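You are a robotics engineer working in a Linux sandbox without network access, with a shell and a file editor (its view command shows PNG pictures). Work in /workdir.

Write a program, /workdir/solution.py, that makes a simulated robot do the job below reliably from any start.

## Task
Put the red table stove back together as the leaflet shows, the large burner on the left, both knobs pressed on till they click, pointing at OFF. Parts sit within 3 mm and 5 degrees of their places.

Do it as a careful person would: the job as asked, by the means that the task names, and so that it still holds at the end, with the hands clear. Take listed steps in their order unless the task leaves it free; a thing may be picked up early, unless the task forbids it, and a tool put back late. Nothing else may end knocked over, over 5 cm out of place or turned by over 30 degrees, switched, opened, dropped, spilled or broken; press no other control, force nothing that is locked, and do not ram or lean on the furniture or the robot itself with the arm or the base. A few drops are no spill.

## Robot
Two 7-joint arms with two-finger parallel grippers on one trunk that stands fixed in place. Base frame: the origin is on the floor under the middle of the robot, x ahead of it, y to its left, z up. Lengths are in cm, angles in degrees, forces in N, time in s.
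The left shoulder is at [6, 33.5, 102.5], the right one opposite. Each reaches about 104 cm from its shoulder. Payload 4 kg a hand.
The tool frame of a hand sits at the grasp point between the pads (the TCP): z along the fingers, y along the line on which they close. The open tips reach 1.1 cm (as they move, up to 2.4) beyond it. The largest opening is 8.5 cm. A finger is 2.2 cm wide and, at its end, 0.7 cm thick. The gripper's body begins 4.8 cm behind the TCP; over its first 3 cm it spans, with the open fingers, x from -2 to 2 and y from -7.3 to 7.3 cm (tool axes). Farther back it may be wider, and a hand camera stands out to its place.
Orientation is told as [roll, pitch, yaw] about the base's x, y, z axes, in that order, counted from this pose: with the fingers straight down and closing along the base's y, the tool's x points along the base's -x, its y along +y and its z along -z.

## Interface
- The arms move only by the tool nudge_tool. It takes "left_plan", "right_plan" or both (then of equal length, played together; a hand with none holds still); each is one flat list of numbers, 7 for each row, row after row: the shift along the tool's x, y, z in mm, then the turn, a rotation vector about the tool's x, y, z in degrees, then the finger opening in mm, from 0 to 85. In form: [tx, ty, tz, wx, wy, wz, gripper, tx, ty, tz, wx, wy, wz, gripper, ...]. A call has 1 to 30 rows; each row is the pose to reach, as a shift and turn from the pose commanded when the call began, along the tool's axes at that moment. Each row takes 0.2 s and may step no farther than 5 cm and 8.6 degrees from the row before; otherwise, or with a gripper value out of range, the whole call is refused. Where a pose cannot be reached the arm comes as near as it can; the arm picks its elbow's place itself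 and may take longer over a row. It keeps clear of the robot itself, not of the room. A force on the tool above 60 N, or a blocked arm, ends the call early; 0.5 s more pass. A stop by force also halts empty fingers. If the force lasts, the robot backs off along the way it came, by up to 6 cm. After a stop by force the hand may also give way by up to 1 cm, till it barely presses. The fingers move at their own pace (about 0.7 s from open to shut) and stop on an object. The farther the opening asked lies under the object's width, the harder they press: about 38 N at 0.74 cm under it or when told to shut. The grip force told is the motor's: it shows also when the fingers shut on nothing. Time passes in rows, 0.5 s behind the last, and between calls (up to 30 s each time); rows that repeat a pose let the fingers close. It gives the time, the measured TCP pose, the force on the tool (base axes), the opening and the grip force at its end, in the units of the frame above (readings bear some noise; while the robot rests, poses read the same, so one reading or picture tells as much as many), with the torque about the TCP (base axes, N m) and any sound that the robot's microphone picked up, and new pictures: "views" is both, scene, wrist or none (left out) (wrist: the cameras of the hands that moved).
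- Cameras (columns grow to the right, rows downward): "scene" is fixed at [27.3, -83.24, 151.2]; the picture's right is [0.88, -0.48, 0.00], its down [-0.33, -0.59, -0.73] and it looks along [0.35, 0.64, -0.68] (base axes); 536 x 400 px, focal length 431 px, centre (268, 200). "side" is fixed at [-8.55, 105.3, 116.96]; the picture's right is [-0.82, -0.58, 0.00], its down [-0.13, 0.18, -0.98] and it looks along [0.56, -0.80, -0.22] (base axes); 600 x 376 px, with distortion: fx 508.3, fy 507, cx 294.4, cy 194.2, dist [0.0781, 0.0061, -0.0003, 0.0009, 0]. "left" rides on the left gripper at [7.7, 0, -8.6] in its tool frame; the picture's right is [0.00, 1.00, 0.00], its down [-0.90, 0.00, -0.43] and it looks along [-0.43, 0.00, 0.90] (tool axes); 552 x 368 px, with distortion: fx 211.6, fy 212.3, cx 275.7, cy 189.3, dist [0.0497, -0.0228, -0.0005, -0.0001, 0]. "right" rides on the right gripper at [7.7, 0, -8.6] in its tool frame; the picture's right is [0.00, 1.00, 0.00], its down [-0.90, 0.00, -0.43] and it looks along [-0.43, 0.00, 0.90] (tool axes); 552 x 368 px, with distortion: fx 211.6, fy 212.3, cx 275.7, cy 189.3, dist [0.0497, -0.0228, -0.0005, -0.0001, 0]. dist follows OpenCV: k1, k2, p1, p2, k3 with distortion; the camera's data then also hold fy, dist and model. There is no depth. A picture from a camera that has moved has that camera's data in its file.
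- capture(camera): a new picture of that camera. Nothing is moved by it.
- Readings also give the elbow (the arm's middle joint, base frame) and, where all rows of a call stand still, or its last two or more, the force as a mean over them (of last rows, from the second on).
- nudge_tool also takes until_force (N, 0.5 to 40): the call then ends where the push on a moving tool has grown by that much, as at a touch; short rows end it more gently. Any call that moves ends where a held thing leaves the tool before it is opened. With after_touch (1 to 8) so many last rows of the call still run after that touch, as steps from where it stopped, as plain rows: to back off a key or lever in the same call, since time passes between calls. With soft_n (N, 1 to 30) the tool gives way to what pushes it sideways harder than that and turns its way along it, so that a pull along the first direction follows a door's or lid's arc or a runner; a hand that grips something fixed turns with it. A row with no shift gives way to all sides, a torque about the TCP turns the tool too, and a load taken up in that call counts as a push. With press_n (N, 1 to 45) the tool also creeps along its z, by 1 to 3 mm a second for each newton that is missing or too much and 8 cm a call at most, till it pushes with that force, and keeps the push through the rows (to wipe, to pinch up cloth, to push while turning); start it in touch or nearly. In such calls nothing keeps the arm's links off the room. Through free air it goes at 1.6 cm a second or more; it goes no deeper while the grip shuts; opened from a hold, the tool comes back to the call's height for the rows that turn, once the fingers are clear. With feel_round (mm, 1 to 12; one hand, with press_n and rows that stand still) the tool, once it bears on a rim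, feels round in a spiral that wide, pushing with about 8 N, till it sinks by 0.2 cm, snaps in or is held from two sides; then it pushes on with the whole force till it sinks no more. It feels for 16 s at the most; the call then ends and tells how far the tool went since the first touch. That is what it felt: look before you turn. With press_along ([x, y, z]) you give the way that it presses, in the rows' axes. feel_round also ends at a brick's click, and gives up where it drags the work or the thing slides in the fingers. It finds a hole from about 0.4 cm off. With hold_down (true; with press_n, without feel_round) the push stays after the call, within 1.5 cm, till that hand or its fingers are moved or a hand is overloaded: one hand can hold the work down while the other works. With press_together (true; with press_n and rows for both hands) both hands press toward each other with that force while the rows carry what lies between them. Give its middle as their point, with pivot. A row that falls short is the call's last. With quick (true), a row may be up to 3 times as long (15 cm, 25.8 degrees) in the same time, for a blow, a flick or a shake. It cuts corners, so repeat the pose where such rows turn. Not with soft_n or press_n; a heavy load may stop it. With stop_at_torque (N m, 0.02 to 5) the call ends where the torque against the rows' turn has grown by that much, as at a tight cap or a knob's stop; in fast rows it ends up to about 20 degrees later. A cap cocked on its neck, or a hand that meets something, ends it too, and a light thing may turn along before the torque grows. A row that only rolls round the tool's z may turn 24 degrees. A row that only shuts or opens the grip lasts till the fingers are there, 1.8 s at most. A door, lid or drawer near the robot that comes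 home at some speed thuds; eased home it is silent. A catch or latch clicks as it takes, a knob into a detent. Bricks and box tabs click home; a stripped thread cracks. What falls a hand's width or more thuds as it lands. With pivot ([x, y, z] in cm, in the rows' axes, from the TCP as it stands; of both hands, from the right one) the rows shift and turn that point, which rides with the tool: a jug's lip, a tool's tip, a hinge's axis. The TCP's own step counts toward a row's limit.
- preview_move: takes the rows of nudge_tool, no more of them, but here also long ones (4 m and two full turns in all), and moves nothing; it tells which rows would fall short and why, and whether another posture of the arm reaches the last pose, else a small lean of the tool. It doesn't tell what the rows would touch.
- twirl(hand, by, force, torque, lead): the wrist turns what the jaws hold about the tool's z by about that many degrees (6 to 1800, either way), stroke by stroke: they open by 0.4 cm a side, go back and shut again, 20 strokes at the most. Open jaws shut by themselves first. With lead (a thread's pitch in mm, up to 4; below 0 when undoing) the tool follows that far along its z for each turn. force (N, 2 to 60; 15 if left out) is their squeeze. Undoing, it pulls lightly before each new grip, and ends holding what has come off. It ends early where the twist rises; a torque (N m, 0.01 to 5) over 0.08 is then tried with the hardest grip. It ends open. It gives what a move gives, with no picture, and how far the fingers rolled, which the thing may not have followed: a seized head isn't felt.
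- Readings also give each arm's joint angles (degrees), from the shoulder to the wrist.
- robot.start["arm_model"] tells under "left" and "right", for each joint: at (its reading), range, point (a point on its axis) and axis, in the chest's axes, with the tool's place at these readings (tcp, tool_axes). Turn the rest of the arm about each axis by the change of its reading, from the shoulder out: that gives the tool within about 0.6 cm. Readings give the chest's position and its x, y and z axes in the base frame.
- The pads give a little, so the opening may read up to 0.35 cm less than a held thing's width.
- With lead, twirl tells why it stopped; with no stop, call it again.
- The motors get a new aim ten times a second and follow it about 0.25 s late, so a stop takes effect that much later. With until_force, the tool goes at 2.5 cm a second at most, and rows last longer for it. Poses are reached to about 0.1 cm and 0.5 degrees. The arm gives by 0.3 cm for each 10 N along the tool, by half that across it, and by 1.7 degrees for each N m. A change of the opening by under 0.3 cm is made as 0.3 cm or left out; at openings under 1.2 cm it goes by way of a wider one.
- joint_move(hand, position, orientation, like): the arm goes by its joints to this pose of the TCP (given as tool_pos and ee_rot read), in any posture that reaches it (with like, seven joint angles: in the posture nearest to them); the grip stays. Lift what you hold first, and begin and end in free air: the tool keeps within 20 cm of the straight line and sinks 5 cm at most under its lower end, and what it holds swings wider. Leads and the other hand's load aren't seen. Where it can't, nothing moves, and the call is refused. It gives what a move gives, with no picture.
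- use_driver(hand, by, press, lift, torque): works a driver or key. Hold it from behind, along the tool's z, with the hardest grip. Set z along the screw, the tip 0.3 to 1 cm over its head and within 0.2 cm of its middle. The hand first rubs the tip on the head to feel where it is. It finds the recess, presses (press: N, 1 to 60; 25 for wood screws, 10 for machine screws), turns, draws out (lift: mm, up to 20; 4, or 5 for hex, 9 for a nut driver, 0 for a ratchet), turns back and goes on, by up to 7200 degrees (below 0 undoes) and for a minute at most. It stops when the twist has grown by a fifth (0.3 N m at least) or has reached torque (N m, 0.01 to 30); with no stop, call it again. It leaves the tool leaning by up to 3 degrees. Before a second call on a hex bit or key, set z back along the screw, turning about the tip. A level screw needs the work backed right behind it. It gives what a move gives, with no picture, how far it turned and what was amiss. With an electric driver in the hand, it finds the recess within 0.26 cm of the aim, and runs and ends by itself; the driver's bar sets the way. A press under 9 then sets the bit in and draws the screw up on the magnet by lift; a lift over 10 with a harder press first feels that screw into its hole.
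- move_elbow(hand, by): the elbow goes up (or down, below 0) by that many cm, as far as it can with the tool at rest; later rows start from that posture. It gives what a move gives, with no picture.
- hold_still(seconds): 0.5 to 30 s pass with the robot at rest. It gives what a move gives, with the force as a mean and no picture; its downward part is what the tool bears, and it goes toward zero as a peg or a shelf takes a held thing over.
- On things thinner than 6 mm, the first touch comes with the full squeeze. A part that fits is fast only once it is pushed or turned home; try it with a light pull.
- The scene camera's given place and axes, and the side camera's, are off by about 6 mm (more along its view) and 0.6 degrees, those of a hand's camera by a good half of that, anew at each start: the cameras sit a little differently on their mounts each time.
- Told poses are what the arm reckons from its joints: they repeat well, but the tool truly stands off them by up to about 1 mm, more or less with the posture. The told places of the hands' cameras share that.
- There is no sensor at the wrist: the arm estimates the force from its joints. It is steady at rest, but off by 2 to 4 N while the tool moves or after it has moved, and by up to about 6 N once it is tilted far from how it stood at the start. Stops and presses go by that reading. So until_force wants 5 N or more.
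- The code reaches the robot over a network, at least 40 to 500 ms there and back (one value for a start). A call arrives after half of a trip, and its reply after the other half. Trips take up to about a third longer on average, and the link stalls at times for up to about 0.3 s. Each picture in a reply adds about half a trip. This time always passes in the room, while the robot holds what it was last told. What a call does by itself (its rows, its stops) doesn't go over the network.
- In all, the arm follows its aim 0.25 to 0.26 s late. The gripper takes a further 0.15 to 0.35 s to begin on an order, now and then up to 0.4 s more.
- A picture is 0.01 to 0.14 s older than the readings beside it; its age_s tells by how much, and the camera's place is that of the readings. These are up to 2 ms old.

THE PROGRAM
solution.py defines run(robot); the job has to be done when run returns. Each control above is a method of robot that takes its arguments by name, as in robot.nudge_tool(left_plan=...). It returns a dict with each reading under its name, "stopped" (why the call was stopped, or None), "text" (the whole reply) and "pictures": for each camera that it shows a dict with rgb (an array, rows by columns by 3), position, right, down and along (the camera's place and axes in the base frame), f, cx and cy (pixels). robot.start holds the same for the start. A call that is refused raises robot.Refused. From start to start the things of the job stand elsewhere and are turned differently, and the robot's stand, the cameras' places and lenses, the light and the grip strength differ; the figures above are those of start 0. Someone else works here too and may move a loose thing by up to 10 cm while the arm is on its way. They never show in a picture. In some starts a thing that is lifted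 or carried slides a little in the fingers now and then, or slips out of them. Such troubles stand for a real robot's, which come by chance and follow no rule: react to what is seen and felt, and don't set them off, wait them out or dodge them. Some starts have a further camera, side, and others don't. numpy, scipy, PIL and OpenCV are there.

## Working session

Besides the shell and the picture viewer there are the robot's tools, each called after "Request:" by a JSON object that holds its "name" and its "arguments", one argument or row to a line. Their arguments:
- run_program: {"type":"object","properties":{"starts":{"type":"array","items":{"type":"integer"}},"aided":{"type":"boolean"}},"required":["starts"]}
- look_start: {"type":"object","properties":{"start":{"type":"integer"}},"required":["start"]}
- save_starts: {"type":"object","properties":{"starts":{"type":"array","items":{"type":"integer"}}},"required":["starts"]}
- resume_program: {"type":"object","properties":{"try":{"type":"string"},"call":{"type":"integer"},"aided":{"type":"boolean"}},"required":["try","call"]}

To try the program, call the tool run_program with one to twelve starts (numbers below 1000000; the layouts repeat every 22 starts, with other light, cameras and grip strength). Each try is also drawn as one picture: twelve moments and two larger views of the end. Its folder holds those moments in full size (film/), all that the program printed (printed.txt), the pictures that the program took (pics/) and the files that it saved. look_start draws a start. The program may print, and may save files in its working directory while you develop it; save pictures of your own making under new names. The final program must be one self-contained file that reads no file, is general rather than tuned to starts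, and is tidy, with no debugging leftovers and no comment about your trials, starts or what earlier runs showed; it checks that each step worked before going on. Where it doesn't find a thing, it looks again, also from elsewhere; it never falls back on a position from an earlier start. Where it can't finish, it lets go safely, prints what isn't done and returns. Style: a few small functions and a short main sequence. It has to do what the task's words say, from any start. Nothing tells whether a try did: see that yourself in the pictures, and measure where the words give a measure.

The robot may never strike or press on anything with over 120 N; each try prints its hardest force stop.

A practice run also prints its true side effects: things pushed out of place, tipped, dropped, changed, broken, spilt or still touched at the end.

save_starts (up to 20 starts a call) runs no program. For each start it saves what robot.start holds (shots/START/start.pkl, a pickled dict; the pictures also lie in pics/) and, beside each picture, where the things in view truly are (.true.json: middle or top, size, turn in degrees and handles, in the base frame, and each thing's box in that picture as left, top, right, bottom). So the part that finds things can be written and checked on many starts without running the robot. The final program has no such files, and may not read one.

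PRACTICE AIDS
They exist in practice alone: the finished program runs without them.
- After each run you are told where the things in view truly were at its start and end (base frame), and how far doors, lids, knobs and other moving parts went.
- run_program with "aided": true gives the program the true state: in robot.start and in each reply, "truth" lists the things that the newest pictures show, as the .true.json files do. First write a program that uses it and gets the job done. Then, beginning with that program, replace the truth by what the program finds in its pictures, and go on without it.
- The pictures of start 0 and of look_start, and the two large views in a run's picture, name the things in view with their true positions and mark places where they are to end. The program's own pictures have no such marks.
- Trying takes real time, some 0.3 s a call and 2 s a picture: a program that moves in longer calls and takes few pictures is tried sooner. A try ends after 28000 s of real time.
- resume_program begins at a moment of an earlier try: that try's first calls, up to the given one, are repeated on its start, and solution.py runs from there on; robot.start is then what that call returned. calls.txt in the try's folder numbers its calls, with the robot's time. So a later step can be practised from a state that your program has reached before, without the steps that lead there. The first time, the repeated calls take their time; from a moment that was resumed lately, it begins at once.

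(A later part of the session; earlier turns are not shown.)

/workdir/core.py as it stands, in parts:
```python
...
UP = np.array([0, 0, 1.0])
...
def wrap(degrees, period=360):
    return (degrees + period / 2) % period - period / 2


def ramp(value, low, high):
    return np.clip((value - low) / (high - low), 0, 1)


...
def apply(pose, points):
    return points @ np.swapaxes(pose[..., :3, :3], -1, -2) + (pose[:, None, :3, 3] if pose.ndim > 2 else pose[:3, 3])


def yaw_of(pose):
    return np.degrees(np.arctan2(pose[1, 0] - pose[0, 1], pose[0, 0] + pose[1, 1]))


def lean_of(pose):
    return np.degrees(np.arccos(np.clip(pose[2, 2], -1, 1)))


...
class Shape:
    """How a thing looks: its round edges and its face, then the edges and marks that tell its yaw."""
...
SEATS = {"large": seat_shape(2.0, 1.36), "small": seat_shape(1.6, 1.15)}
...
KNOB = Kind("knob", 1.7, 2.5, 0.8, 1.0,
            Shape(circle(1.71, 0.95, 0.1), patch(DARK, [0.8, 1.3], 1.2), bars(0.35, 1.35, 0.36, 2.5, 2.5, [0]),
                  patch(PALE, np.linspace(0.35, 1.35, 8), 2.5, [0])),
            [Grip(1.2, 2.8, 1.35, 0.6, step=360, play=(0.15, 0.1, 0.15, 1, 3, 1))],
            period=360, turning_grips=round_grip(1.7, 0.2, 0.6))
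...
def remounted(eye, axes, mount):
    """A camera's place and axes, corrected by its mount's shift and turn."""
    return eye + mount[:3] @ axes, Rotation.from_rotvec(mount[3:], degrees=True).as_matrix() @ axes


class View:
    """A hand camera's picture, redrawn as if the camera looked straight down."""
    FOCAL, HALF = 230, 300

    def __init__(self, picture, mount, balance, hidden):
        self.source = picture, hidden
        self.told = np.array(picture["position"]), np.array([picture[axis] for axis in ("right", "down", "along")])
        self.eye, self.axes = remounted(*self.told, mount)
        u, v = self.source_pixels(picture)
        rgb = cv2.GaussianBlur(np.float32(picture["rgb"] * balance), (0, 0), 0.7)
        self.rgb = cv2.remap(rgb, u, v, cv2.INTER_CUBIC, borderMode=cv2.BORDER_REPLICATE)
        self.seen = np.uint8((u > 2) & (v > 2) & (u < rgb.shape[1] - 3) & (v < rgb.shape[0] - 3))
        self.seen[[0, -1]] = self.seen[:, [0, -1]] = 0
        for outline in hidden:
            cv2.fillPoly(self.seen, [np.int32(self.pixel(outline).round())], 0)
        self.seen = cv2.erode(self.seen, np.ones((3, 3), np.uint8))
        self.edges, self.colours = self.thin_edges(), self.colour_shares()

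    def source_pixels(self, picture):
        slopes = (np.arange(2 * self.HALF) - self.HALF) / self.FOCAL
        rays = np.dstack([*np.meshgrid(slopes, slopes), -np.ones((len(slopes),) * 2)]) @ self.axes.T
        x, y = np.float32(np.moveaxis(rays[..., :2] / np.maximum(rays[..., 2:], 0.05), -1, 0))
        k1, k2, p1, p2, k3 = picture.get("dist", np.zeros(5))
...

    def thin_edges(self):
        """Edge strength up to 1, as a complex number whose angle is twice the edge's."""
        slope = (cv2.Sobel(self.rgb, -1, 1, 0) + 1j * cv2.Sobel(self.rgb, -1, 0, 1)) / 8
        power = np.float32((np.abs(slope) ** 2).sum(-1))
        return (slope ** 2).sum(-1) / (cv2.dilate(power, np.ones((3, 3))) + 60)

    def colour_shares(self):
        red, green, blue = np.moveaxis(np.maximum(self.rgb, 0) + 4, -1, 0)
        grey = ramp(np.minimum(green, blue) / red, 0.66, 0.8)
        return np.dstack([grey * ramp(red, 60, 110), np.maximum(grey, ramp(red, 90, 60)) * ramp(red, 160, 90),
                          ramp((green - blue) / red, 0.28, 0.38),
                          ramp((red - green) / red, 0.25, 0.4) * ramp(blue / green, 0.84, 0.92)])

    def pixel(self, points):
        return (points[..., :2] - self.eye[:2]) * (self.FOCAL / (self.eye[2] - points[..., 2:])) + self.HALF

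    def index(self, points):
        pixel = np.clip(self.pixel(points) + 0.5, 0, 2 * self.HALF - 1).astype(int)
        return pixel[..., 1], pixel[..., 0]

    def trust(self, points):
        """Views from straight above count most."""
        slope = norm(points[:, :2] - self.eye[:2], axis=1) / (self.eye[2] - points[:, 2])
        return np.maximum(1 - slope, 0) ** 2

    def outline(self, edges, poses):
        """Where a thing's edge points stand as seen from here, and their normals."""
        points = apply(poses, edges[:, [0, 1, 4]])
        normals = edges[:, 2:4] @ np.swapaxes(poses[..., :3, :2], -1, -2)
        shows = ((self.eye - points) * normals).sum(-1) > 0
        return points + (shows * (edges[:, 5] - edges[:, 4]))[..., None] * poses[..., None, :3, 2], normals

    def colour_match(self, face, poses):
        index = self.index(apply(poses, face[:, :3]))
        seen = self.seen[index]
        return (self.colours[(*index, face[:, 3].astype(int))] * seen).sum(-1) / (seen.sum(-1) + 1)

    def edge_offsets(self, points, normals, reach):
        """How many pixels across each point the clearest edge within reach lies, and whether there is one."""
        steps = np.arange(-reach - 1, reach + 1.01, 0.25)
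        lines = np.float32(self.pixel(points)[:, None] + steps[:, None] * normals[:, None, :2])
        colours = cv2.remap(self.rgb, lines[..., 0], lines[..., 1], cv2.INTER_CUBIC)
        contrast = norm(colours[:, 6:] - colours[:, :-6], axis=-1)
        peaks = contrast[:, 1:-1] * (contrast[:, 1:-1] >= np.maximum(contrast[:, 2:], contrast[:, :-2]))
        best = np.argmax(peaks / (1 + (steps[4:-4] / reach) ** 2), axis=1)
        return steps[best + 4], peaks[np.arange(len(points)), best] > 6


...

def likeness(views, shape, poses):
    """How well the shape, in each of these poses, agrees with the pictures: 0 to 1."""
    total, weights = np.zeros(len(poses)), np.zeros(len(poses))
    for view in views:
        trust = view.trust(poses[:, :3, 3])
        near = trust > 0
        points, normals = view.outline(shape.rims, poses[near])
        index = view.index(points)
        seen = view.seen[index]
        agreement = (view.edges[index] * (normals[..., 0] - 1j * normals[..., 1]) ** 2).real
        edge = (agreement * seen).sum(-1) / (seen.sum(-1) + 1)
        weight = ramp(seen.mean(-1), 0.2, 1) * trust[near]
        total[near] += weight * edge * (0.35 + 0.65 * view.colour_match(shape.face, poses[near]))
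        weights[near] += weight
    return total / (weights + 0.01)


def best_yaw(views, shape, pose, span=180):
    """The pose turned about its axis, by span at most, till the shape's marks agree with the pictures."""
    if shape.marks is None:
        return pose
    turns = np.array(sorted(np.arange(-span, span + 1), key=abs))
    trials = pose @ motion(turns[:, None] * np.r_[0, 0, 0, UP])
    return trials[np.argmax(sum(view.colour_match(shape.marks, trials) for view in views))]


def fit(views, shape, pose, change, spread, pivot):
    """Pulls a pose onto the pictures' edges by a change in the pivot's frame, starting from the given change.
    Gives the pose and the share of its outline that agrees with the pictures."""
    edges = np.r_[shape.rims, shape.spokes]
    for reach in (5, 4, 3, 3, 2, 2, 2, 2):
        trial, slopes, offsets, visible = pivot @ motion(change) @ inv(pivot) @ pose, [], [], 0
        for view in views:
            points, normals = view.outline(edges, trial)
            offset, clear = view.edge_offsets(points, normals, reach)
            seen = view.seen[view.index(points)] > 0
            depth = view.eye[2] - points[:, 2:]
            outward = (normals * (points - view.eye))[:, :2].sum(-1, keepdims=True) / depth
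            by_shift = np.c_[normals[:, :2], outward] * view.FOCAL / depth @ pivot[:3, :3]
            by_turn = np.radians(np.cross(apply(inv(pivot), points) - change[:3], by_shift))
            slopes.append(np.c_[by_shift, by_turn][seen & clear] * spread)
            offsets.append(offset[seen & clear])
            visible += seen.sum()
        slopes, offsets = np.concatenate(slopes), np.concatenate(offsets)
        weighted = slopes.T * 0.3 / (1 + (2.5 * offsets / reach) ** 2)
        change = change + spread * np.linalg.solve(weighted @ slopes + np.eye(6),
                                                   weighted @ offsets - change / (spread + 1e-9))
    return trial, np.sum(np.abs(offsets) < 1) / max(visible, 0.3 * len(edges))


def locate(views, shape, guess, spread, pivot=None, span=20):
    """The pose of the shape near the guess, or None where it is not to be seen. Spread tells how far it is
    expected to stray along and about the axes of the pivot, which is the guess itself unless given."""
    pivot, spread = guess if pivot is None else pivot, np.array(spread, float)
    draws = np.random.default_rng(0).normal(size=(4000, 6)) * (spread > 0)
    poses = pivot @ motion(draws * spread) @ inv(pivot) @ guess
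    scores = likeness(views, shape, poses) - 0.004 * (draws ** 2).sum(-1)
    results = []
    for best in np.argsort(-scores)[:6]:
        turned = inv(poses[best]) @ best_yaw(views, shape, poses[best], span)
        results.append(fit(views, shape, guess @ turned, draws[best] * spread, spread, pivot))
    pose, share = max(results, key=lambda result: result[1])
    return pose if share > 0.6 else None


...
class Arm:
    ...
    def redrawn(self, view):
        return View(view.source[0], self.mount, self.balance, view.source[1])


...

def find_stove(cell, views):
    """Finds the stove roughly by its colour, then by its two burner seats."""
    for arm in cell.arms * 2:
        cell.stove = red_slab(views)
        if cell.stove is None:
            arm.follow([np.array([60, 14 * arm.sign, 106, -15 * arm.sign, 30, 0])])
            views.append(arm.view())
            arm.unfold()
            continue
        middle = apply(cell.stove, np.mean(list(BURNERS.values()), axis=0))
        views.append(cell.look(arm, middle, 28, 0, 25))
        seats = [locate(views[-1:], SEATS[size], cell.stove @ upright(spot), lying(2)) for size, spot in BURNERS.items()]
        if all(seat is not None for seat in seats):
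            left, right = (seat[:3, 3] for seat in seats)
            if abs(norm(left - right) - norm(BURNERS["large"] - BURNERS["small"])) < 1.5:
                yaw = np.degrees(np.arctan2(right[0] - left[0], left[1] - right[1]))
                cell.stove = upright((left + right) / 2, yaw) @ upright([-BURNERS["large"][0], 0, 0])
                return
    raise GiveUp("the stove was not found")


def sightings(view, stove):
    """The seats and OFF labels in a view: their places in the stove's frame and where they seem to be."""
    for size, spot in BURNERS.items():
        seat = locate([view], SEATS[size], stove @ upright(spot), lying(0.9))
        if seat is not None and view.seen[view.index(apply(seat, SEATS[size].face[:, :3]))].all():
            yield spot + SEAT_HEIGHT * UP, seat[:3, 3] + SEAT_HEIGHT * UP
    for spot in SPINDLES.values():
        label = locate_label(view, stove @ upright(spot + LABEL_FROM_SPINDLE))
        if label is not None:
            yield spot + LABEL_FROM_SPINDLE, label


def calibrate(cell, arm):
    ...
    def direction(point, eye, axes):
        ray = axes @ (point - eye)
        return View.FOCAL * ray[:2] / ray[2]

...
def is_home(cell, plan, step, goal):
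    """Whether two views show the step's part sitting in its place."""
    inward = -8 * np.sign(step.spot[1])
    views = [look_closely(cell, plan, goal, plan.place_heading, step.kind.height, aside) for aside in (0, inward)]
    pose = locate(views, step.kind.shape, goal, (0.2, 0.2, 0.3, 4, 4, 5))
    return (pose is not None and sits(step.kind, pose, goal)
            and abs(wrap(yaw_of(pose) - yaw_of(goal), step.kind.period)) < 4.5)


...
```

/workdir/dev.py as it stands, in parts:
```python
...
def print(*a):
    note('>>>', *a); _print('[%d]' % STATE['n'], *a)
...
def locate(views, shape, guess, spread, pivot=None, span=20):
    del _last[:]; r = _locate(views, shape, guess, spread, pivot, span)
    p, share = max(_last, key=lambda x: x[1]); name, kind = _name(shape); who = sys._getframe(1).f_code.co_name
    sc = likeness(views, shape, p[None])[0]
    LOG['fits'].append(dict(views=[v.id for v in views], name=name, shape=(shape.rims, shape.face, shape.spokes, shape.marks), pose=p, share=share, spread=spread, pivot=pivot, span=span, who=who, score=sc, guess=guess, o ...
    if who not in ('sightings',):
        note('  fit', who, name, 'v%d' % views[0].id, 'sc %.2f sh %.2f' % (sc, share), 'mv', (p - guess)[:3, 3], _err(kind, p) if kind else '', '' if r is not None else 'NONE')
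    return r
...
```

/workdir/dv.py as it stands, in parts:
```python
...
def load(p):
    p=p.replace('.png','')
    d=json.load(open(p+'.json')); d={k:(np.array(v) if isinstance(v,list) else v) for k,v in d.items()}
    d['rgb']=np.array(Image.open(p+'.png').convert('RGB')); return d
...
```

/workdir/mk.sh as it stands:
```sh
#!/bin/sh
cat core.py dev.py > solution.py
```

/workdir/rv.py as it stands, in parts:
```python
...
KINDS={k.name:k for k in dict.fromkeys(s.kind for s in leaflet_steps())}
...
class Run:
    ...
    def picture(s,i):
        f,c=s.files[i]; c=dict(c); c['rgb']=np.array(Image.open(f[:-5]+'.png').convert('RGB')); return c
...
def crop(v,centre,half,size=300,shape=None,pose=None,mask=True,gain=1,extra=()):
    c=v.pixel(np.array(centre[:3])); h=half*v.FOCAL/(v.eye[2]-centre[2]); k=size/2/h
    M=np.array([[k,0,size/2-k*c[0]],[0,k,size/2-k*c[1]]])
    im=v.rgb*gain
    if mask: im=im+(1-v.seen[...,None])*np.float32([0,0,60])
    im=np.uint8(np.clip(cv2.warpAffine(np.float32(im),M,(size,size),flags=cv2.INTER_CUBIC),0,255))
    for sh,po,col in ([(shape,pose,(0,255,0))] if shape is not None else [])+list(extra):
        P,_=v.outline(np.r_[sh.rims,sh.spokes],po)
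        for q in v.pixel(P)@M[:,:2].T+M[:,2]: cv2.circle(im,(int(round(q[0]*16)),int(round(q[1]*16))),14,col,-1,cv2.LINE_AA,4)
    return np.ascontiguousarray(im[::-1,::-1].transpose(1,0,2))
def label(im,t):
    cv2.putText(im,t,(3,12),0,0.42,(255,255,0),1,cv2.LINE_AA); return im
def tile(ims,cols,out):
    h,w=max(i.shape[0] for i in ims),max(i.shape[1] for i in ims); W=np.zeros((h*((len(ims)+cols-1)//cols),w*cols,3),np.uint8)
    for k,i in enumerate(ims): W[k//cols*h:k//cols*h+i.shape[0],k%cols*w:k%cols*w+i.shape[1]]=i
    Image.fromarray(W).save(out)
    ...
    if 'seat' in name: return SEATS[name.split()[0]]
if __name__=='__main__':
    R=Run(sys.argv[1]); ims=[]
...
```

View /workdir/tmp/a.png

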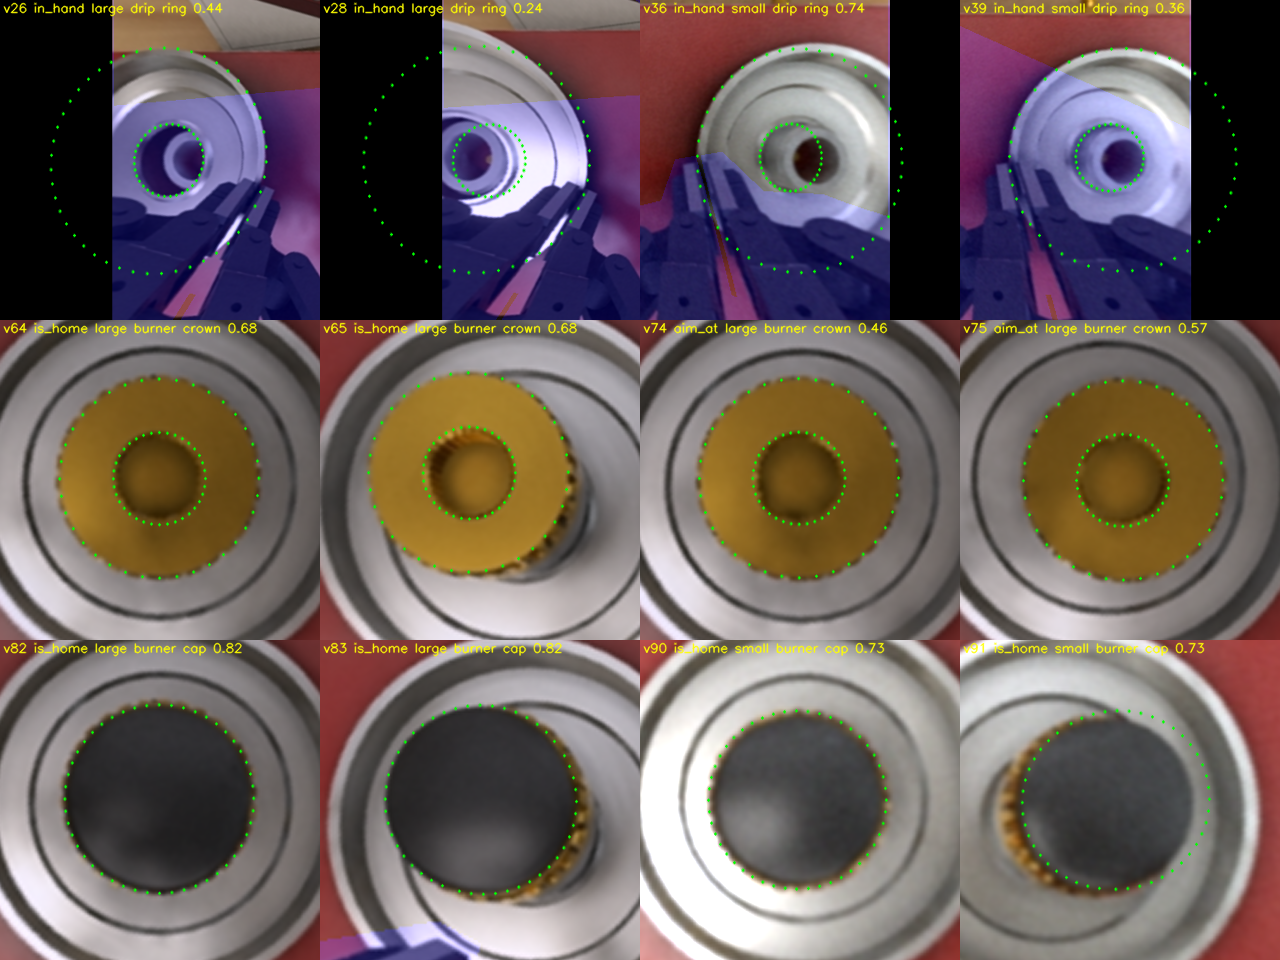

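```bash
cd /workdir && python3 - <<'E'
import json,glob,collections
c=collections.Counter()
for f in glob.glob('shots/*/pics/000_left.json'):
    d=json.load(open(f)); from PIL import Image; c[(Image.open(f[:-4]+'png').size,round(d['f']/10)*10,d.get('model'),len(d.get('dist',[])))]+=1
print(c)
s=open('core.py').read()
def sub(a,b,new):
    global s
    i=s.index(a); j=s.index(b,i); s=s[:i]+new+s[j:]
def rep(a,b):
    global s
    assert s.count(a)==1,(a,s.count(a)); s=s.replace(a,b)
sub('class View:','    def thin_edges','''class View:
    """A hand camera's picture, with its edges, its colours and the part of it that the hand leaves free."""

    def __init__(self, picture, mount, balance, hidden):
        self.picture, self.hidden = picture, hidden
        self.told = np.array(picture["position"]), np.array([picture[axis] for axis in ("right", "down", "along")])
        self.eye, self.axes = remounted(*self.told, mount)
        self.rgb = cv2.GaussianBlur(np.float32(picture["rgb"] * balance), (0, 0), 0.7)
        self.seen = np.pad(np.ones(np.subtract(self.rgb.shape[:2], 2), np.uint8), 1)
        for outline in hidden:
            cv2.fillPoly(self.seen, [np.int32(self.pixel(outline).round())], 0)
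        self.seen = cv2.erode(self.seen, np.ones((5, 5), np.uint8))
        self.edges, self.colours = self.thin_edges(), self.colour_shares()

''')
sub('    def pixel(self','    def colour_match','''    def pixel(self, points):
        rays = (points - self.eye) @ self.axes.T
        x, y = np.moveaxis(rays[..., :2] / np.maximum(rays[..., 2:], 0.5), -1, 0)
        k1, k2, p1, p2, k3 = self.picture.get("dist", np.zeros(5))
        square = np.minimum(x * x + y * y, 2.5)
        gain = 1 + square * (k1 + square * (k2 + square * k3))
        u = self.picture["f"] * (x * gain + 2 * p1 * x * y + p2 * (square + 2 * x * x))
        v = self.picture.get("fy", self.picture["f"]) * (y * gain + 2 * p2 * x * y + p1 * (square + 2 * y * y))
        return np.stack([u + self.picture["cx"], v + self.picture["cy"]], -1)

    def index(self, points):
        pixel = np.clip(self.pixel(points) + 0.5, 0, np.subtract(self.seen.shape[::-1], 1)).astype(int)
        return pixel[..., 1], pixel[..., 0]

    def trust(self, points):
        """Views from straight above count most."""
        slope = norm(points[:, :2] - self.eye[:2], axis=1) / (self.eye[2] - points[:, 2])
        return 1 / (1 + (2 * slope) ** 4)

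    def outline(self, edges, poses):
        """Where a thing's edge points stand as seen from here, and their normals in the picture."""
        points, axis = apply(poses, edges[:, [0, 1, 4]]), poses[..., None, :3, 2]
        outward = edges[:, 2:4] @ np.swapaxes(poses[..., :3, :2], -1, -2)
        shows = ((self.eye - points) * outward).sum(-1) > 0
        points = points + (shows * (edges[:, 5] - edges[:, 4]))[..., None] * axis
        normals = np.cross(points - self.eye, np.cross(axis, outward)) @ self.axes[:2].T
        return points, normals / norm(normals, axis=-1, keepdims=True)

''')
rep("steps[:, None] * normals[:, None, :2]","steps[:, None] * normals[:, None]")
sub('def likeness','def best_yaw','''def likeness(views, shape, poses):
    """How well the shape, in each of these poses, agrees with the pictures: 0 to 1."""
    total, weights = np.zeros(len(poses)), np.zeros(len(poses))
    trusts = np.array([view.trust(poses[:, :3, 3]) for view in views])
    for view, trust in zip(views, trusts / trusts.max(axis=0)):
        near = trust > 0.1
        points, normals = view.outline(shape.rims, poses[near])
        index = view.index(points)
        seen = view.seen[index]
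        agreement = (view.edges[index] * (normals[..., 0] - 1j * normals[..., 1]) ** 2).real
        edge = (agreement * seen).sum(-1) / (seen.sum(-1) + 1)
        weight = ramp(seen.mean(-1), 0.2, 1) * trust[near]
        total[near] += weight * edge * (0.35 + 0.65 * view.colour_match(shape.face, poses[near]))
        weights[near] += weight
    return total / (weights + 0.03)


''')
sub('            depth = view.eye[2]','            by_turn','''            by_shift = np.stack([((view.pixel(points + 0.01 * axis) - view.pixel(points)) * normals).sum(-1) / 0.01
                                 for axis in pivot[:3, :3].T], -1)
''')
rep("np.sum(np.abs(offsets) < 1) / max(visible, 0.3 * len(edges))","np.sum(np.abs(offsets) < 1.3) / max(visible, 0.3 * len(edges))")
rep("Gives the pose and the share of its outline that agrees with the pictures.","Gives the pose, the share of its outline that agrees with the pictures, and the change.")
rep("max(visible, 0.3 * len(edges))\n","max(visible, 0.3 * len(edges)), change\n")
rep("    pose, share = max(results, key=lambda result: result[1])\n","    pose, share, _ = max(results, key=lambda result: result[1] - 0.01 * np.sum((result[2] / (spread + 1e-9)) ** 2))\n")
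rep("return View(view.source[0], self.mount, self.balance, view.source[1])","return View(view.picture, self.mount, self.balance, view.hidden)")
rep("return View.FOCAL * ray[:2] / ray[2]","return 220 * ray[:2] / ray[2]")
rep("(0.2, 0.2, 0.3, 4, 4, 5))","(0.15, 0.15, 0.02, 0.3, 0.3, 5))")
open('core.py','w').write(s)
s=open('dev.py').read()
rep("p, share = max(_last, key=lambda x: x[1]);","p, share, _ = max(_last, key=lambda x: x[1] + (r is not None and x[0] is r));")
open('dev.py','w').write(s)
s=open('rv.py').read()
rep("h=half*v.FOCAL/(v.eye[2]-centre[2])","h=half*v.picture['f']/((centre[:3]-v.eye)@v.axes[2])")
rep("np.ascontiguousarray(im[::-1,::-1].transpose(1,0,2))","im")
open('rv.py','w').write(s)
E
cat > rp.py <<'E'
"""replay logged fits with the current core. rp.py run [filter] [worst N picture]"""
from rv import *
import core
SHAPES={**{k:v.shape for k,v in KINDS.items()},'large seat':SEATS['large'],'small seat':SEATS['small']}
OVR={'is_home':(0.15,0.15,0.02,0.3,0.3,5)}
def replay(R,f,spread=None,guess=None):
    views=[R.view(i) for i in f['views']]; sh=SHAPES.get(f['name']) or Shape(*f['shape']); res=[]; ff=core.fit
    def g(*a): r=ff(*a); res.append(r); return r
    core.fit=g; r=core.locate(views,sh,f['guess'] if guess is None else guess,spread or OVR.get(f['who'],f['spread']),f['pivot'],f['span']); core.fit=ff
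    p,share,_=max(res,key=lambda x:x[1]+(x[0] is r)); e=None; k=KINDS.get(f['name'])
    if k:
        c=[t for t in views[-1].truth if k.name in t['name'] and not(k is KNOB and 'bezel' in t['name'])]; mid=apply(p,UP*k.height/2)
        if c: t=min(c,key=lambda t:norm(mid-t['centre'])); e=np.r_[mid-t['centre'],lean_of(p)-t['tilt'],wrap(yaw_of(p)-t['yaw']-{90:45,360:90}.get(k.period,0),k.period)]
    return views,sh,p,share,e
if __name__=='__main__':
    import collections; st=collections.defaultdict(list); allr=[]
    for rn in sys.argv[1].split(','):
        R=Run(rn)
        for f in R.L['fits']:
            if f['who'] in('sightings','find_stove') or (len(sys.argv)>2 and not any(w in f['who']+' '+f['name'] for w in sys.argv[2].split(','))): continue
            views,sh,p,share,e=replay(R,f); st[f['who'],f['name'].replace('large ','').replace('small ','')].append((share,e))
            r=np.abs(sh.rims[:,:2]).max()
            allr.append((share-(0 if e is None else 2*max(0,norm(e[:3])-.15)),[label(crop(v,p[:3,3]+UP,r*1.25+1.2,320,sh,p),f"{rn[-7:]} v{v.id} {f['who']} {share:.2f} {'' if e is None else e[:3]}") for v in views]))
    for k,v in sorted(st.items()):
        E=np.array([e for _,e in v if e is not None]); print(k,len(v),'share',np.sort([s for s,_ in v])[:5],'' if not len(E) else 'mean %s max %s'%(E.mean(0),np.abs(E).max(0)))
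    tile([i for _,ims in sorted(allr,key=lambda a:a[0])[:12] for i in ims][:12],4,'tmp/a.png')
E
python3 rp.py 015_start5
```

```text
Counter({((552, 368), 210, 'radial', 5): 42})
('aim_at', 'burner crown') 13 share [0.51 0.54 0.56 0.56 0.56] mean [-0.01  0.02  0.06  0.    0.  ] max [0.09 0.08 0.06 0.   0.  ]
('aim_at', 'burner cup') 2 share [0.89 0.96] mean [-0.07 -0.01  0.01  0.    0.  ] max [0.1  0.03 0.01 0.   0.  ]
('aim_at', 'seat') 4 share [0.99 1.   1.   1.  ] 
('in_hand', 'burner cap') 8 share [0.89 0.92 0.94 0.97 0.97] mean [-0.   -0.06 -0.    0.18 -0.  ] max [0.1  0.12 0.07 1.34 0.  ]
('in_hand', 'burner crown') 8 share [0.89 0.9  0.9  0.9  0.9 ] mean [-0.03 -0.04  0.02  0.13  0.  ] max [0.08 0.09 0.1  0.95 0.  ]
('in_hand', 'burner cup') 8 share [0.82 0.87 0.89 0.92 0.92] mean [-0.05 -0.04 -0.    0.16  0.  ] max [0.09 0.09 0.07 0.73 0.  ]
('in_hand', 'drip ring') 11 share [0.85 0.86 0.9  0.92 0.92] mean [-0.04  0.01 -0.05 -0.83  0.  ] max [0.13 0.09 0.15 1.83 0.  ]
('is_home', 'burner cap') 2 share [0.84 0.95] mean [-0.05 -0.02  0.01  0.01 -0.  ] max [0.07 0.04 0.01 0.01 0.  ]
('is_home', 'burner crown') 2 share [0.81 0.83] mean [-0.01 -0.01  0.06  0.01 -0.  ] max [0.06 0.06 0.06 0.02 0.  ]
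('is_home', 'burner cup') 2 share [0.92 0.95] mean [-0.07 -0.02  0.01  0.03 -0.  ] max [0.1  0.04 0.01 0.03 0.  ]
('is_home', 'drip ring') 2 share [0.87 0.89] mean [-0.02 -0.04  0.02  0.15 -0.  ] max [0.05 0.05 0.03 0.16 0.  ]
('pick_up', 'burner cap') 2 share [1. 1.] mean [-0.05  0.    0.01  0.    0.  ] max [0.08 0.01 0.01 0.   0.  ]
('pick_up', 'burner crown') 2 share [0.96 1.  ] mean [-0.03  0.02  0.06  0.    0.  ] max [0.04 0.02 0.06 0.   0.  ]
('pick_up', 'burner cup') 2 share [1. 1.] mean [-0.02 -0.03  0.01  0.   -0.  ] max [0.04 0.03 0.01 0.   0.  ]
('pick_up', 'drip ring') 2 share [1. 1.] mean [-0.04 -0.03  0.01  0.   -0.  ] max [0.08 0.07 0.01 0.   0.  ]
```

View /workdir/tmp/a.png

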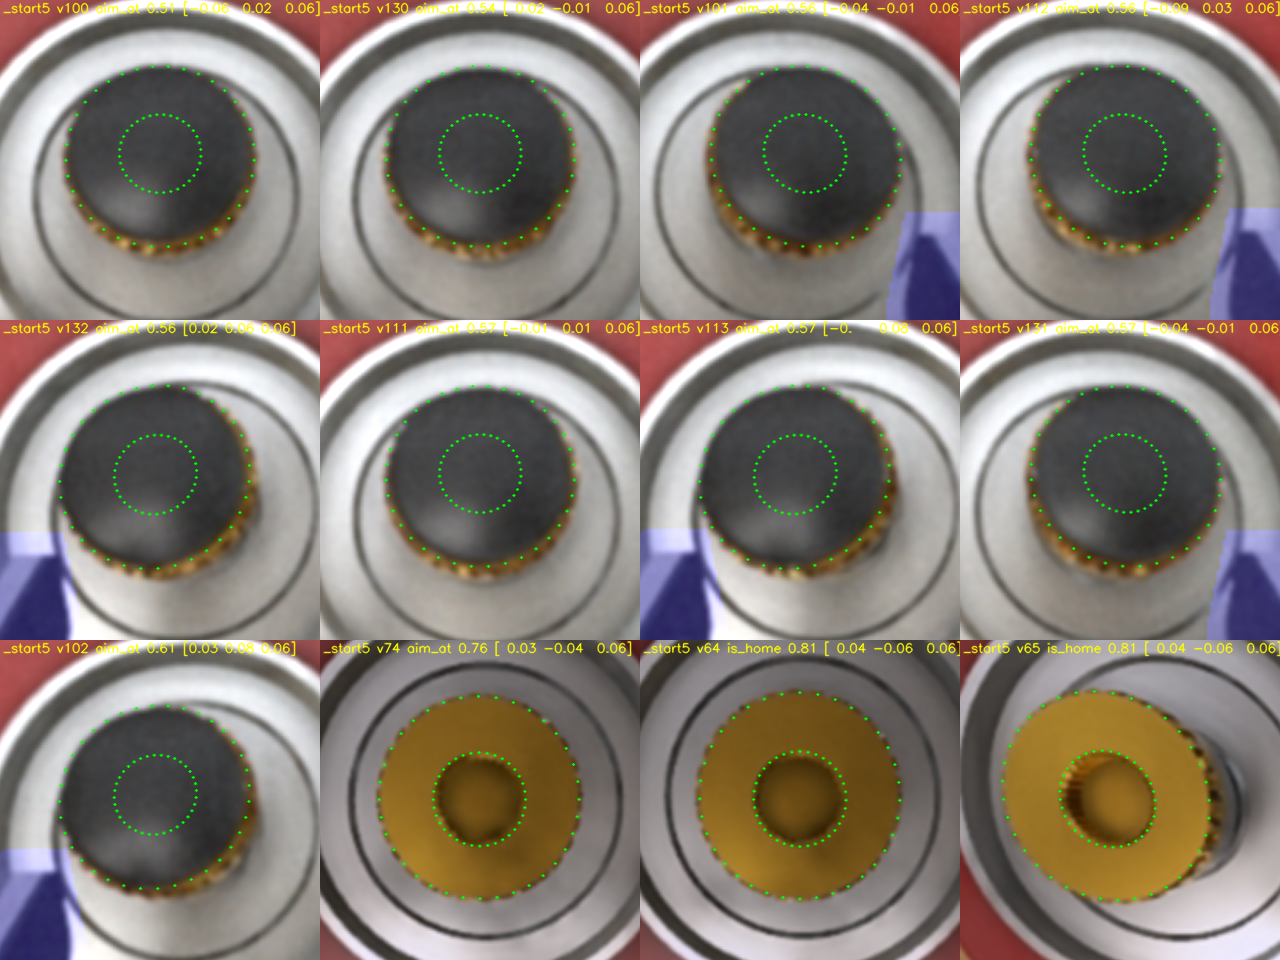

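```bash
cd /workdir && sed -i 's/return pose if share > 0.6 else None/return pose if share > 0.66 else None/' core.py && python3 - <<'E'
s=open('/workdir/dev.py').read()
s=s.replace("    sc = likeness(views, shape, p[None])[0]\n","    sc = likeness(views, shape, p[None])[0]; col = views[0].colour_match(shape.face, p)\n").replace("'sc %.2f sh %.2f' % (sc, share)","'sc %.2f sh %.2f col %.1f' % (sc, share, col)")
open('/workdir/dev.py','w').write(s)
E
./mk.sh
```

```text
(no output)
```

Request:
{"name": "run_program", "arguments": {
  "starts": [5,2,8,18],
  "aided": true
}}

```text
start 5: the program ran to its end; ended at 821 s after 395 calls; force stops 0; side effects: none; picture: runs/016_start5/film.png
truly, at the start (base frame, cm): large drip ring middle [63.1, 36.0, 74.6], turned -176.0 degrees; large burner cup middle [55.7, 19.3, 75.4], turned 53.0 degrees; large burner crown middle [56.2, -19.6, 74.8], turned 123.0 degrees; large burner cap middle [54.1, -0.3, 74.6], turned -93.0 degrees; large pan support middle [85.4, 36.7, 76.7], turned -154.0 degrees; stove knob bezel middle [69.4, 20.7, 74.4], turned -82.0 degrees; small drip ring middle [61.5, -53.1, 74.6], turned 111.0 degrees; small burner cup middle [53.5, -29.4, 75.4], turned 61.0 degrees; small burner crown middle [58.6, 7.1, 74.8], turned -90.0 degrees; small burner cap middle [55.0, -10.2, 74.6], turned 33.0 degrees; small pan support middle [74.8, -35.9, 76.7], turned -63.0 degrees; stove knob bezel middle [57.9, -37.8, 74.4], turned -140.0 degrees; black stove knob middle [74.0, 38.1, 75.2], turned -97.0 degrees; black stove knob middle [84.5, -47.0, 75.2], turned -73.0 degrees; red table stove middle [74.0, -5.0, 77.9], turned -90.0 degrees
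truly, at the end (base frame, cm): large drip ring middle [76.8, 5.6, 80.6], turned 160.0 degrees; large burner cup middle [76.7, 5.5, 81.6], turned 60.0 degrees; large burner crown middle [76.8, 5.6, 83.1], turned 120.0 degrees; large burner cap middle [76.8, 5.6, 84.0], turned -91.0 degrees; large pan support middle [76.8, 5.6, 83.0], turned 180.0 degrees; stove knob bezel middle [65.7, -1.0, 80.4], turned -21.0 degrees; small drip ring middle [76.9, -15.5, 80.6], turned 141.0 degrees; small burner cup middle [76.8, -15.5, 81.6], turned 76.0 degrees; small burner crown middle [76.8, -15.4, 83.1], turned -90.0 degrees; small burner cap middle [76.7, -15.4, 84.0], turned 18.0 degrees; small pan support middle [77.0, -15.5, 83.0], turned 0.0 degrees; stove knob bezel middle [65.7, -9.0, 80.4], turned -124.0 degrees; black stove knob middle [65.7, -1.0, 82.1], turned -90.0 degrees; black stove knob middle [65.7, -9.0, 82.1], turned -90.0 degrees
[395] The stove is together.

start 2: the program ran to its end; ended at 778 s after 413 calls; force stops 0; side effects: none; picture: runs/016_start2/film.png
truly, at the start (base frame, cm): large drip ring middle [59.7, 36.2, 74.6], turned -42.0 degrees; large burner cup middle [52.9, 17.8, 75.4], turned 21.0 degrees; large burner crown middle [55.0, -22.6, 74.8], turned 164.0 degrees; large burner cap middle [57.7, -8.6, 74.6], turned -91.0 degrees; large pan support middle [95.6, 20.3, 76.7], turned 10.0 degrees; stove knob bezel middle [72.1, 22.1, 74.4], turned -109.0 degrees; small drip ring middle [62.7, -47.7, 74.6], turned -90.0 degrees; small burner cup middle [61.9, -35.7, 75.4], turned -110.0 degrees; small burner crown middle [56.2, 2.3, 74.8], turned -104.0 degrees; small burner cap middle [50.0, -9.6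, 74.6], turned 158.0 degrees; small pan support middle [76.6, -52.4, 76.7], turned -1.0 degrees; stove knob bezel middle [77.4, -37.7, 74.4], turned -31.0 degrees; black stove knob middle [82.7, 23.3, 75.2], turned 86.0 degrees; black stove knob middle [65.7, -62.4, 75.2], turned 33.0 degrees; red table stove middle [74.0, -10.0, 77.9], turned -90.0 degrees
truly, at the end (base frame, cm): large drip ring middle [76.8, 0.5, 80.6], turned -81.0 degrees; large burner cup middle [76.9, 0.5, 81.6], turned 36.0 degrees; large burner crown middle [76.9, 0.6, 83.1], turned 178.0 degrees; large burner cap middle [76.9, 0.6, 84.0], turned -75.0 degrees; large pan support middle [76.9, 0.5, 83.0], turned 0.0 degrees; stove knob bezel middle [65.6, -6.0, 80.4], turned -95.0 degrees; small drip ring middle [76.7, -20.5, 80.6], turned -62.0 degrees; small burner cup middle [76.8, -20.5, 81.6], turned -125.0 degrees; small burner crown middle [76.7, -20.4, 83.1], turned -119.0 degrees; small burner cap middle [76.7, -20.3, 84.0], turned 140.0 degrees; small pan support middle [76.7, -20.5, 83.0], turned 90.0 degrees; stove knob bezel middle [65.7, -14.1, 80.4], turned -47.0 degrees; black stove knob middle [65.7, -6.0, 82.1], turned -90.0 degrees; black stove knob middle [65.7, -14.0, 82.1], turned -90.0 degrees
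[413] The stove is together.

start 8: the program crashed; ended at 682 s after 385 calls; force stops 0; side effects: none; picture: runs/016_start8/film.png
truly, at the start (base frame, cm): large drip ring middle [67.9, 31.8, 74.6], turned -130.0 degrees; large burner cup middle [60.3, 4.7, 75.4], turned -142.0 degrees; large burner crown middle [59.8, -27.6, 74.8], turned -27.0 degrees; large burner cap middle [59.8, -12.6, 74.6], turned -91.0 degrees; large pan support middle [86.9, 16.3, 76.7], turned 74.0 degrees; stove knob bezel middle [71.6, 10.2, 74.4], turned -91.0 degrees; small drip ring middle [59.5, -52.9, 74.6], turned 29.0 degrees; small burner cup middle [61.9, -39.0, 75.4], turned 68.0 degrees; small burner crown middle [60.7, -3.4, 74.8], turned -91.0 degrees; small burner cap middle [60.6, -19.5, 74.6], turned -77.0 degrees; small pan support middle [87.8, -51.1, 76.7], turned 9.0 degrees; stove knob bezel middle [77.0, -44.6, 74.4], turned 11.0 degrees; black stove knob middle [73.2, 18.1, 75.2], turned -108.0 degrees; black stove knob middle [75.3, -52.3, 75.2], turned 5.0 degrees; red table stove middle [79.0, -15.0, 77.9], turned -90.0 degrees
truly, at the end (base frame, cm): large drip ring middle [81.8, -4.5, 80.6], turned 169.0 degrees; large burner cup middle [81.8, -4.5, 81.6], turned -174.0 degrees; large burner crown middle [81.8, -4.5, 83.1], turned -57.0 degrees; large burner cap middle [81.8, -4.4, 84.0], turned -121.0 degrees; large pan support middle [81.9, -4.5, 83.0], turned 0.0 degrees; stove knob bezel middle [70.7, -11.0, 80.4], turned -47.0 degrees; small drip ring middle [81.7, -25.4, 80.6], turned 39.0 degrees; small burner cup middle [81.8, -25.5, 81.6], turned 68.0 degrees; small burner crown middle [81.8, -25.5, 83.1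], turned -121.0 degrees; small burner cap middle [81.8, -25.5, 84.0], turned -92.0 degrees; small pan support middle [81.9, -25.5, 83.0], turned 0.0 degrees; stove knob bezel middle [70.6, -19.0, 80.4], turned 41.0 degrees; black stove knob middle [61.4, -4.1, 75.2], turned -165.0 degrees; black stove knob middle [75.3, -52.3, 75.2], turned 5.0 degrees; red table stove middle [79.0, -15.0, 77.9], turned -90.0 degrees; leaflet middle [109.8, -12.7, 87.3], turned -85.0 degrees
follow(s, stances, pace, **o); e = s.stance - stances[-1]
  File "solution.py", line 533, in follow
    if self.command(np.transpose([np.interp(along, marks, column) for column in path.T]), **options):
       ~~~~~~~~~~~~^^^^^^^^^^^^^^^^^^^^^^^^^^^^^^^^^^^^^^^^^^^^^^^^^^^^^^^^^^^^^^^^^^^^^^^^^^^^^^^^^
  File "solution.py", line 519, in command
    raise Setback("the hand does not get there")
<run_path>.Setback: the hand does not get there

During handling of the above exception, another exception occurred:

Traceback (most recent call last):
  File "solution.py", line 1059, in run
    install(cell, step, steps)
    ~~~~~~~^^^^^^^^^^^^^^^^^^^
  File "solution.py", line 1035, in install
    free_hands(cell)
    ~~~~~~~~~~^^^^^^
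  File "solution.py", line 1025, in free_hands
    arm.follow([raised(arm.stance, 7)], pace=2)
    ~~~~~~~~~~^^^^^^^^^^^^^^^^^^^^^^^^^^^^^^^^^
  File "solution.py", line 1140, in _f
    r = _follow(s, stances, pace, **o); e = s.stance - stances[-1]
  File "solution.py", line 533, in follow
    if self.command(np.transpose([np.interp(along, marks, column) for column in path.T]), **options):
       ~~~~~~~~~~~~^^^^^^^^^^^^^^^^^^^^^^^^^^^^^^^^^^^^^^^^^^^^^^^^^^^^^^^^^^^^^^^^^^^^^^^^^^^^^^^^^
  File "solution.py", line 519, in command
    raise Setback("the hand does not get there")
<run_path>.Setback: the hand does not get there

During handling of the above exception, another exception occurred:

Traceback (most recent call last):
  File "solution.py", line 1146, in run
    try: _run(Spy(robot))
         ~~~~^^^^^^^^^^^^
  File "solution.py", line 1062, in run
    free_hands(cell)
    ~~~~~~~~~~^^^^^^
  File "solution.py", line 1025, in free_hands
    arm.follow([raised(arm.stance, 7)], pace=2)
    ~~~~~~~~~~^^^^^^^^^^^^^^^^^^^^^^^^^^^^^^^^^
  File "solution.py", line 1140, in _f
    r = _follow(s, stances, pace, **o); e = s.stance - stances[-1]
  File "solution.py", line 533, in follow
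    if self.command(np.transpose([np.interp(along, marks, column) for column in path.T]), **options):
       ~~~~~~~~~~~~^^^^^^^^^^^^^^^^^^^^^^^^^^^^^^^^^^^^^^^^^^^^^^^^^^^^^^^^^^^^^^^^^^^^^^^^^^^^^^^^^
  File "solution.py", line 519, in command
    raise Setback("the hand does not get there")
<run_path>.Setback: the hand does not get there

start 18: the program ran to its end; ended at 925 s after 454 calls; force stops 0; side effects: none; picture: runs/016_start18/film.png
truly, at the start (base frame, cm): large drip ring middle [64.6, 27.7, 74.6], turned -14.0 degrees; large burner cup middle [55.0, 7.4, 75.4], turned 95.0 degrees; large burner crown middle [57.7, -31.7, 74.8], turned -179.0 degrees; large burner cap middle [54.3, -9.6, 74.6], turned 99.0 degrees; large pan support middle [81.0, 23.2, 76.7], turned -8.0 degrees; stove knob bezel middle [62.2, 10.6, 74.4], turned 164.0 degrees; small drip ring middle [58.4, -58.5, 74.6], turned -170.0 degrees; small burner cup middle [58.6, -40.4, 75.4], turned -133.0 degrees; small burner crown middle [56.6, -0.9, 74.8], turned -89.0 degrees; small burner cap middle [54.5, -17.2, 74.6], turned 28.0 degrees; small pan support middle [75.3, -46.7, 76.7], turned -14.0 degrees; stove knob bezel middle [86.6, -59.7, 74.4], turned -127.0 degrees; black stove knob middle [77.3, 36.4, 75.2], turned 2.0 degrees; black stove knob middle [97.5, -41.7, 75.2], turned -137.0 degrees; red table stove middle [74.0, -15.0, 77.9], turned -90.0 degrees
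truly, at the end (base frame, cm): large drip ring middle [76.9, -4.6, 80.6], turned -56.0 degrees; large burner cup middle [76.8, -4.5, 81.6], turned 80.0 degrees; large burner crown middle [76.7, -4.4, 83.1], turned -164.0 degrees; large burner cap middle [76.7, -4.4, 84.0], turned 99.0 degrees; large pan support middle [76.9, -4.6, 83.0], turned 0.0 degrees; stove knob bezel middle [65.7, -11.1, 80.4], turned -158.0 degrees; small drip ring middle [76.7, -25.6, 80.6], turned -141.0 degrees; small burner cup middle [76.8, -25.5, 81.6], turned -154.0 degrees; small burner crown middle [76.7, -25.5, 83.1], turned -104.0 degrees; small burner cap middle [76.7, -25.5, 84.0], turned 28.0 degrees; small pan support middle [76.7, -25.5, 83.0], turned 1.0 degrees; stove knob bezel middle [65.7, -19.0, 80.4], turned -112.0 degrees; black stove knob middle [65.7, -11.0, 82.1], turned -89.0 degrees; black stove knob middle [65.7, -19.0, 82.1], turned -90.0 degrees
[129] small burner cup: stopped in row 16 (right hand): the held thing left the tool; the commanded pose is now the measured one; looking again
[364] left knob: the fingers did not get it; looking again
[454] The stove is together.
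```

```bash
cd /workdir && cat > lg.sh <<'E'
#!/bin/bash
# lg.sh run from to
awk -F'[][ ]' -v a=$2 -v b=$3 '$2>=a && $2<=b' runs/$1/log.txt | sed 's/burner //; s/drip //; s/yaw -\?0.0 //; s/np.float64//g; s/  */ /g' | cut -c1-${4:-190}
E
chmod +x lg.sh; ./lg.sh 016_start8 330 400 260; echo; ./lg.sh 016_start18 126 150; ./lg.sh 016_start18 350 366
```

```text
[331 593s] fit pick_up bezel v120 sc 0.74 sh 1.00 col 1.0 mv [ 0.02 -0.02 0. ] err [-0.07 -0.17 -0. ] lean 0.0/0 
[336 602s] fit in_hand bezel v121 sc 0.39 sh 0.98 col 0.5 mv [-0. 0.02 -0.04] err [ 0.02 -0.14 -0.07] lean 1.0/0 
[338 608s] fit in_hand bezel v122 sc 0.34 sh 0.94 col 0.4 mv [ 0.03 -0.06 0.02] err [ 0.06 -0.12 -0.07] lean 0.9/1 
[341 611s] fit in_hand bezel v123 sc 0.36 sh 1.00 col 0.5 mv [-0.01 0.03 -0.02] err [ 0.08 -0.14 -0.01] lean 0.4/0 
[343 614s] fit in_hand bezel v124 sc 0.35 sh 0.98 col 0.5 mv [-0.04 0.01 -0.02] err [ 0.02 -0.15 -0.06] lean 0.5/0 
[349 622s] fit is_home bezel v125 sc 0.72 sh 0.96 col 1.0 mv [-0. 0. -0.] err [ 0.09 -0.15 -0. ] lean 0.0/0 
[349 622s] PLAN knob cost 9 left tilt 25 h -13->-0 roll 0 0.2s
[352 630s] aim [-0.06 0.19 0. ]
[354 634s] fit pick_up knob v128 sc 0.71 sh 0.98 col 0.9 mv [-0.15 0.04 0. ] err [-0.03 0.08 0.05] yaw -0.1 lean 0.0/0 
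[359 642s] fit in_hand knob v129 sc 0.20 sh 1.00 col 0.9 mv [-0.02 0.03 -0.02] err [-0.06 0.01 -0.06] yaw -0.1 lean 0.2/1 
[361 648s] fit in_hand knob v130 sc 0.33 sh 0.77 col 0.9 mv [ 0.52 0.01 -0.06] err [ 0.39 -0.01 -0.07] lean 4.9/1 
[365 653s] fit in_hand knob v131 sc 0.16 sh 0.88 col 0.8 mv [-0.25 0.01 0.05] err [ 0.16 0.08 -0.07] yaw 0.1 lean 2.8/5 
[367 655s] fit in_hand knob v132 sc 0.26 sh 0.65 col 0.8 mv [ 0.42 0.04 -0.04] err [ 0.52 0.04 -0.16] yaw -0.3 lean 4.3/2 NONE
[369 658s] fit in_hand knob v133 sc 0.25 sh 0.82 col 0.8 mv [ 0.19 0. -0.03] err [ 0.3 0.04 -0.15] yaw 0.1 lean 2.1/2 
[371 661s] fit in_hand knob v134 sc 0.24 sh 0.70 col 0.9 mv [ 0.27 -0.03 -0.03] err [ 0.55 0.09 -0.1 ] yaw 0.2 lean 4.1/2 
[374 664s] fit in_hand knob v135 sc 0.30 sh 0.68 col 0.8 mv [ 0.49 0. -0.05] err [ 0.87 0.06 -0.22] yaw 0.1 lean 4.4/5 
[378 669s] fit in_hand knob v136 sc 0.34 sh 0.72 col 0.9 mv [0.54 0.02 0.01] err [ 1.34 -0. -0.26] yaw 0.1 lean 5.0/10 
[379 672s] follow settle {} off [-0.18 0.17 -0.05 -0.45 1.89 -0.34] F [-1.0, -0.9, -1.0] w 1.2
[380 673s] text {} ['left hand out of reach, approached as far as the arm can: row 3 (row 3: joint 4 at its end (1 i']
[380 673s] >>> left knob: the hand does not get there; looking again
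[381 675s] text {'until_force': 7} ['stopped in row 6 (left hand): the force on the tool changed by as much as was asked; the comman']
[381 675s] follow free_hands {'until_force': 7} off [-0.16 0.04 8.89 0. -0.3 -0. ] F [-1.3, -0.5, 2.0] w 1.2
[383 679s] text {} ['left hand out of reach, approached as far as the arm can: row 4 (row 4: joint 4 at its end (1 i']
[383 679s] >>> Stopping: the hand does not get there
[385 682s] text {} ['left hand out of reach, approached as far as the arm can: row 3 (row 3: joint 4 at its end (1 i']

[128 270s] fit in_hand small cup v49 sc 0.56 sh 0.87 col 0.9 mv [ 0.01 -0.03 -0.03] err [-0.02 -0.04 0.01] lean 0.2/0 
[129 274s] text {} ['stopped in row 16 (right hand): the held thing left the tool; the commanded pose is now the mea']
[129 274s] >>> small cup: stopped in row 16 (right hand): the held thing left the tool; the commanded pose is now the measured one; looking again
[130 277s] text {'until_force': 7} ['stopped in row 11 (right hand): the force on the tool changed by as much as was asked; the comm']
[130 277s] follow free_hands {'until_force': 7} off [ 0.01 -0.01 6.69 0.1 0.1 -0. ] F [0.9, -0.8, 1.5] w 0.0
[150 312s] survey 17.5s ((19.0), (-19.5), (21.5)) 11 []
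[150 312s] PLAN small cup cost 4 right tilt 15 h 30->15 roll 0 1.2s
[350 703s] fit in_hand bezel v127 sc 0.42 sh 0.98 col 0.5 mv [ 0.01 0. -0.04] err [ 0.07 -0.1 -0.04] lean 0.3/1 
[352 706s] fit in_hand bezel v128 sc 0.42 sh 0.94 col 0.5 mv [-0. -0.01 -0.08] err [-0.02 -0.14 -0.06] lean 0.6/0 
[358 715s] fit is_home bezel v129 sc 0.67 sh 0.98 col 1.0 mv [ 0. 0.04 -0. ] err [-0.06 -0.03 0. ] lean 0.0/0 
[358 715s] PLAN knob cost 508 right tilt 15 h 85->0 roll 0 0.3s
[358 715s] PLAN knob cost 7 left tilt 15 h 55->-30 roll 0 4.8s
[361 728s] fit pick_up knob v131 sc 0.68 sh 0.98 col 0.9 mv [-0.02 0.15 0. ] err [-0.04 -0.01 0.06] yaw 0.4 lean 0.0/0 
[364 735s] >>> left knob: the fingers did not get it; looking again
```

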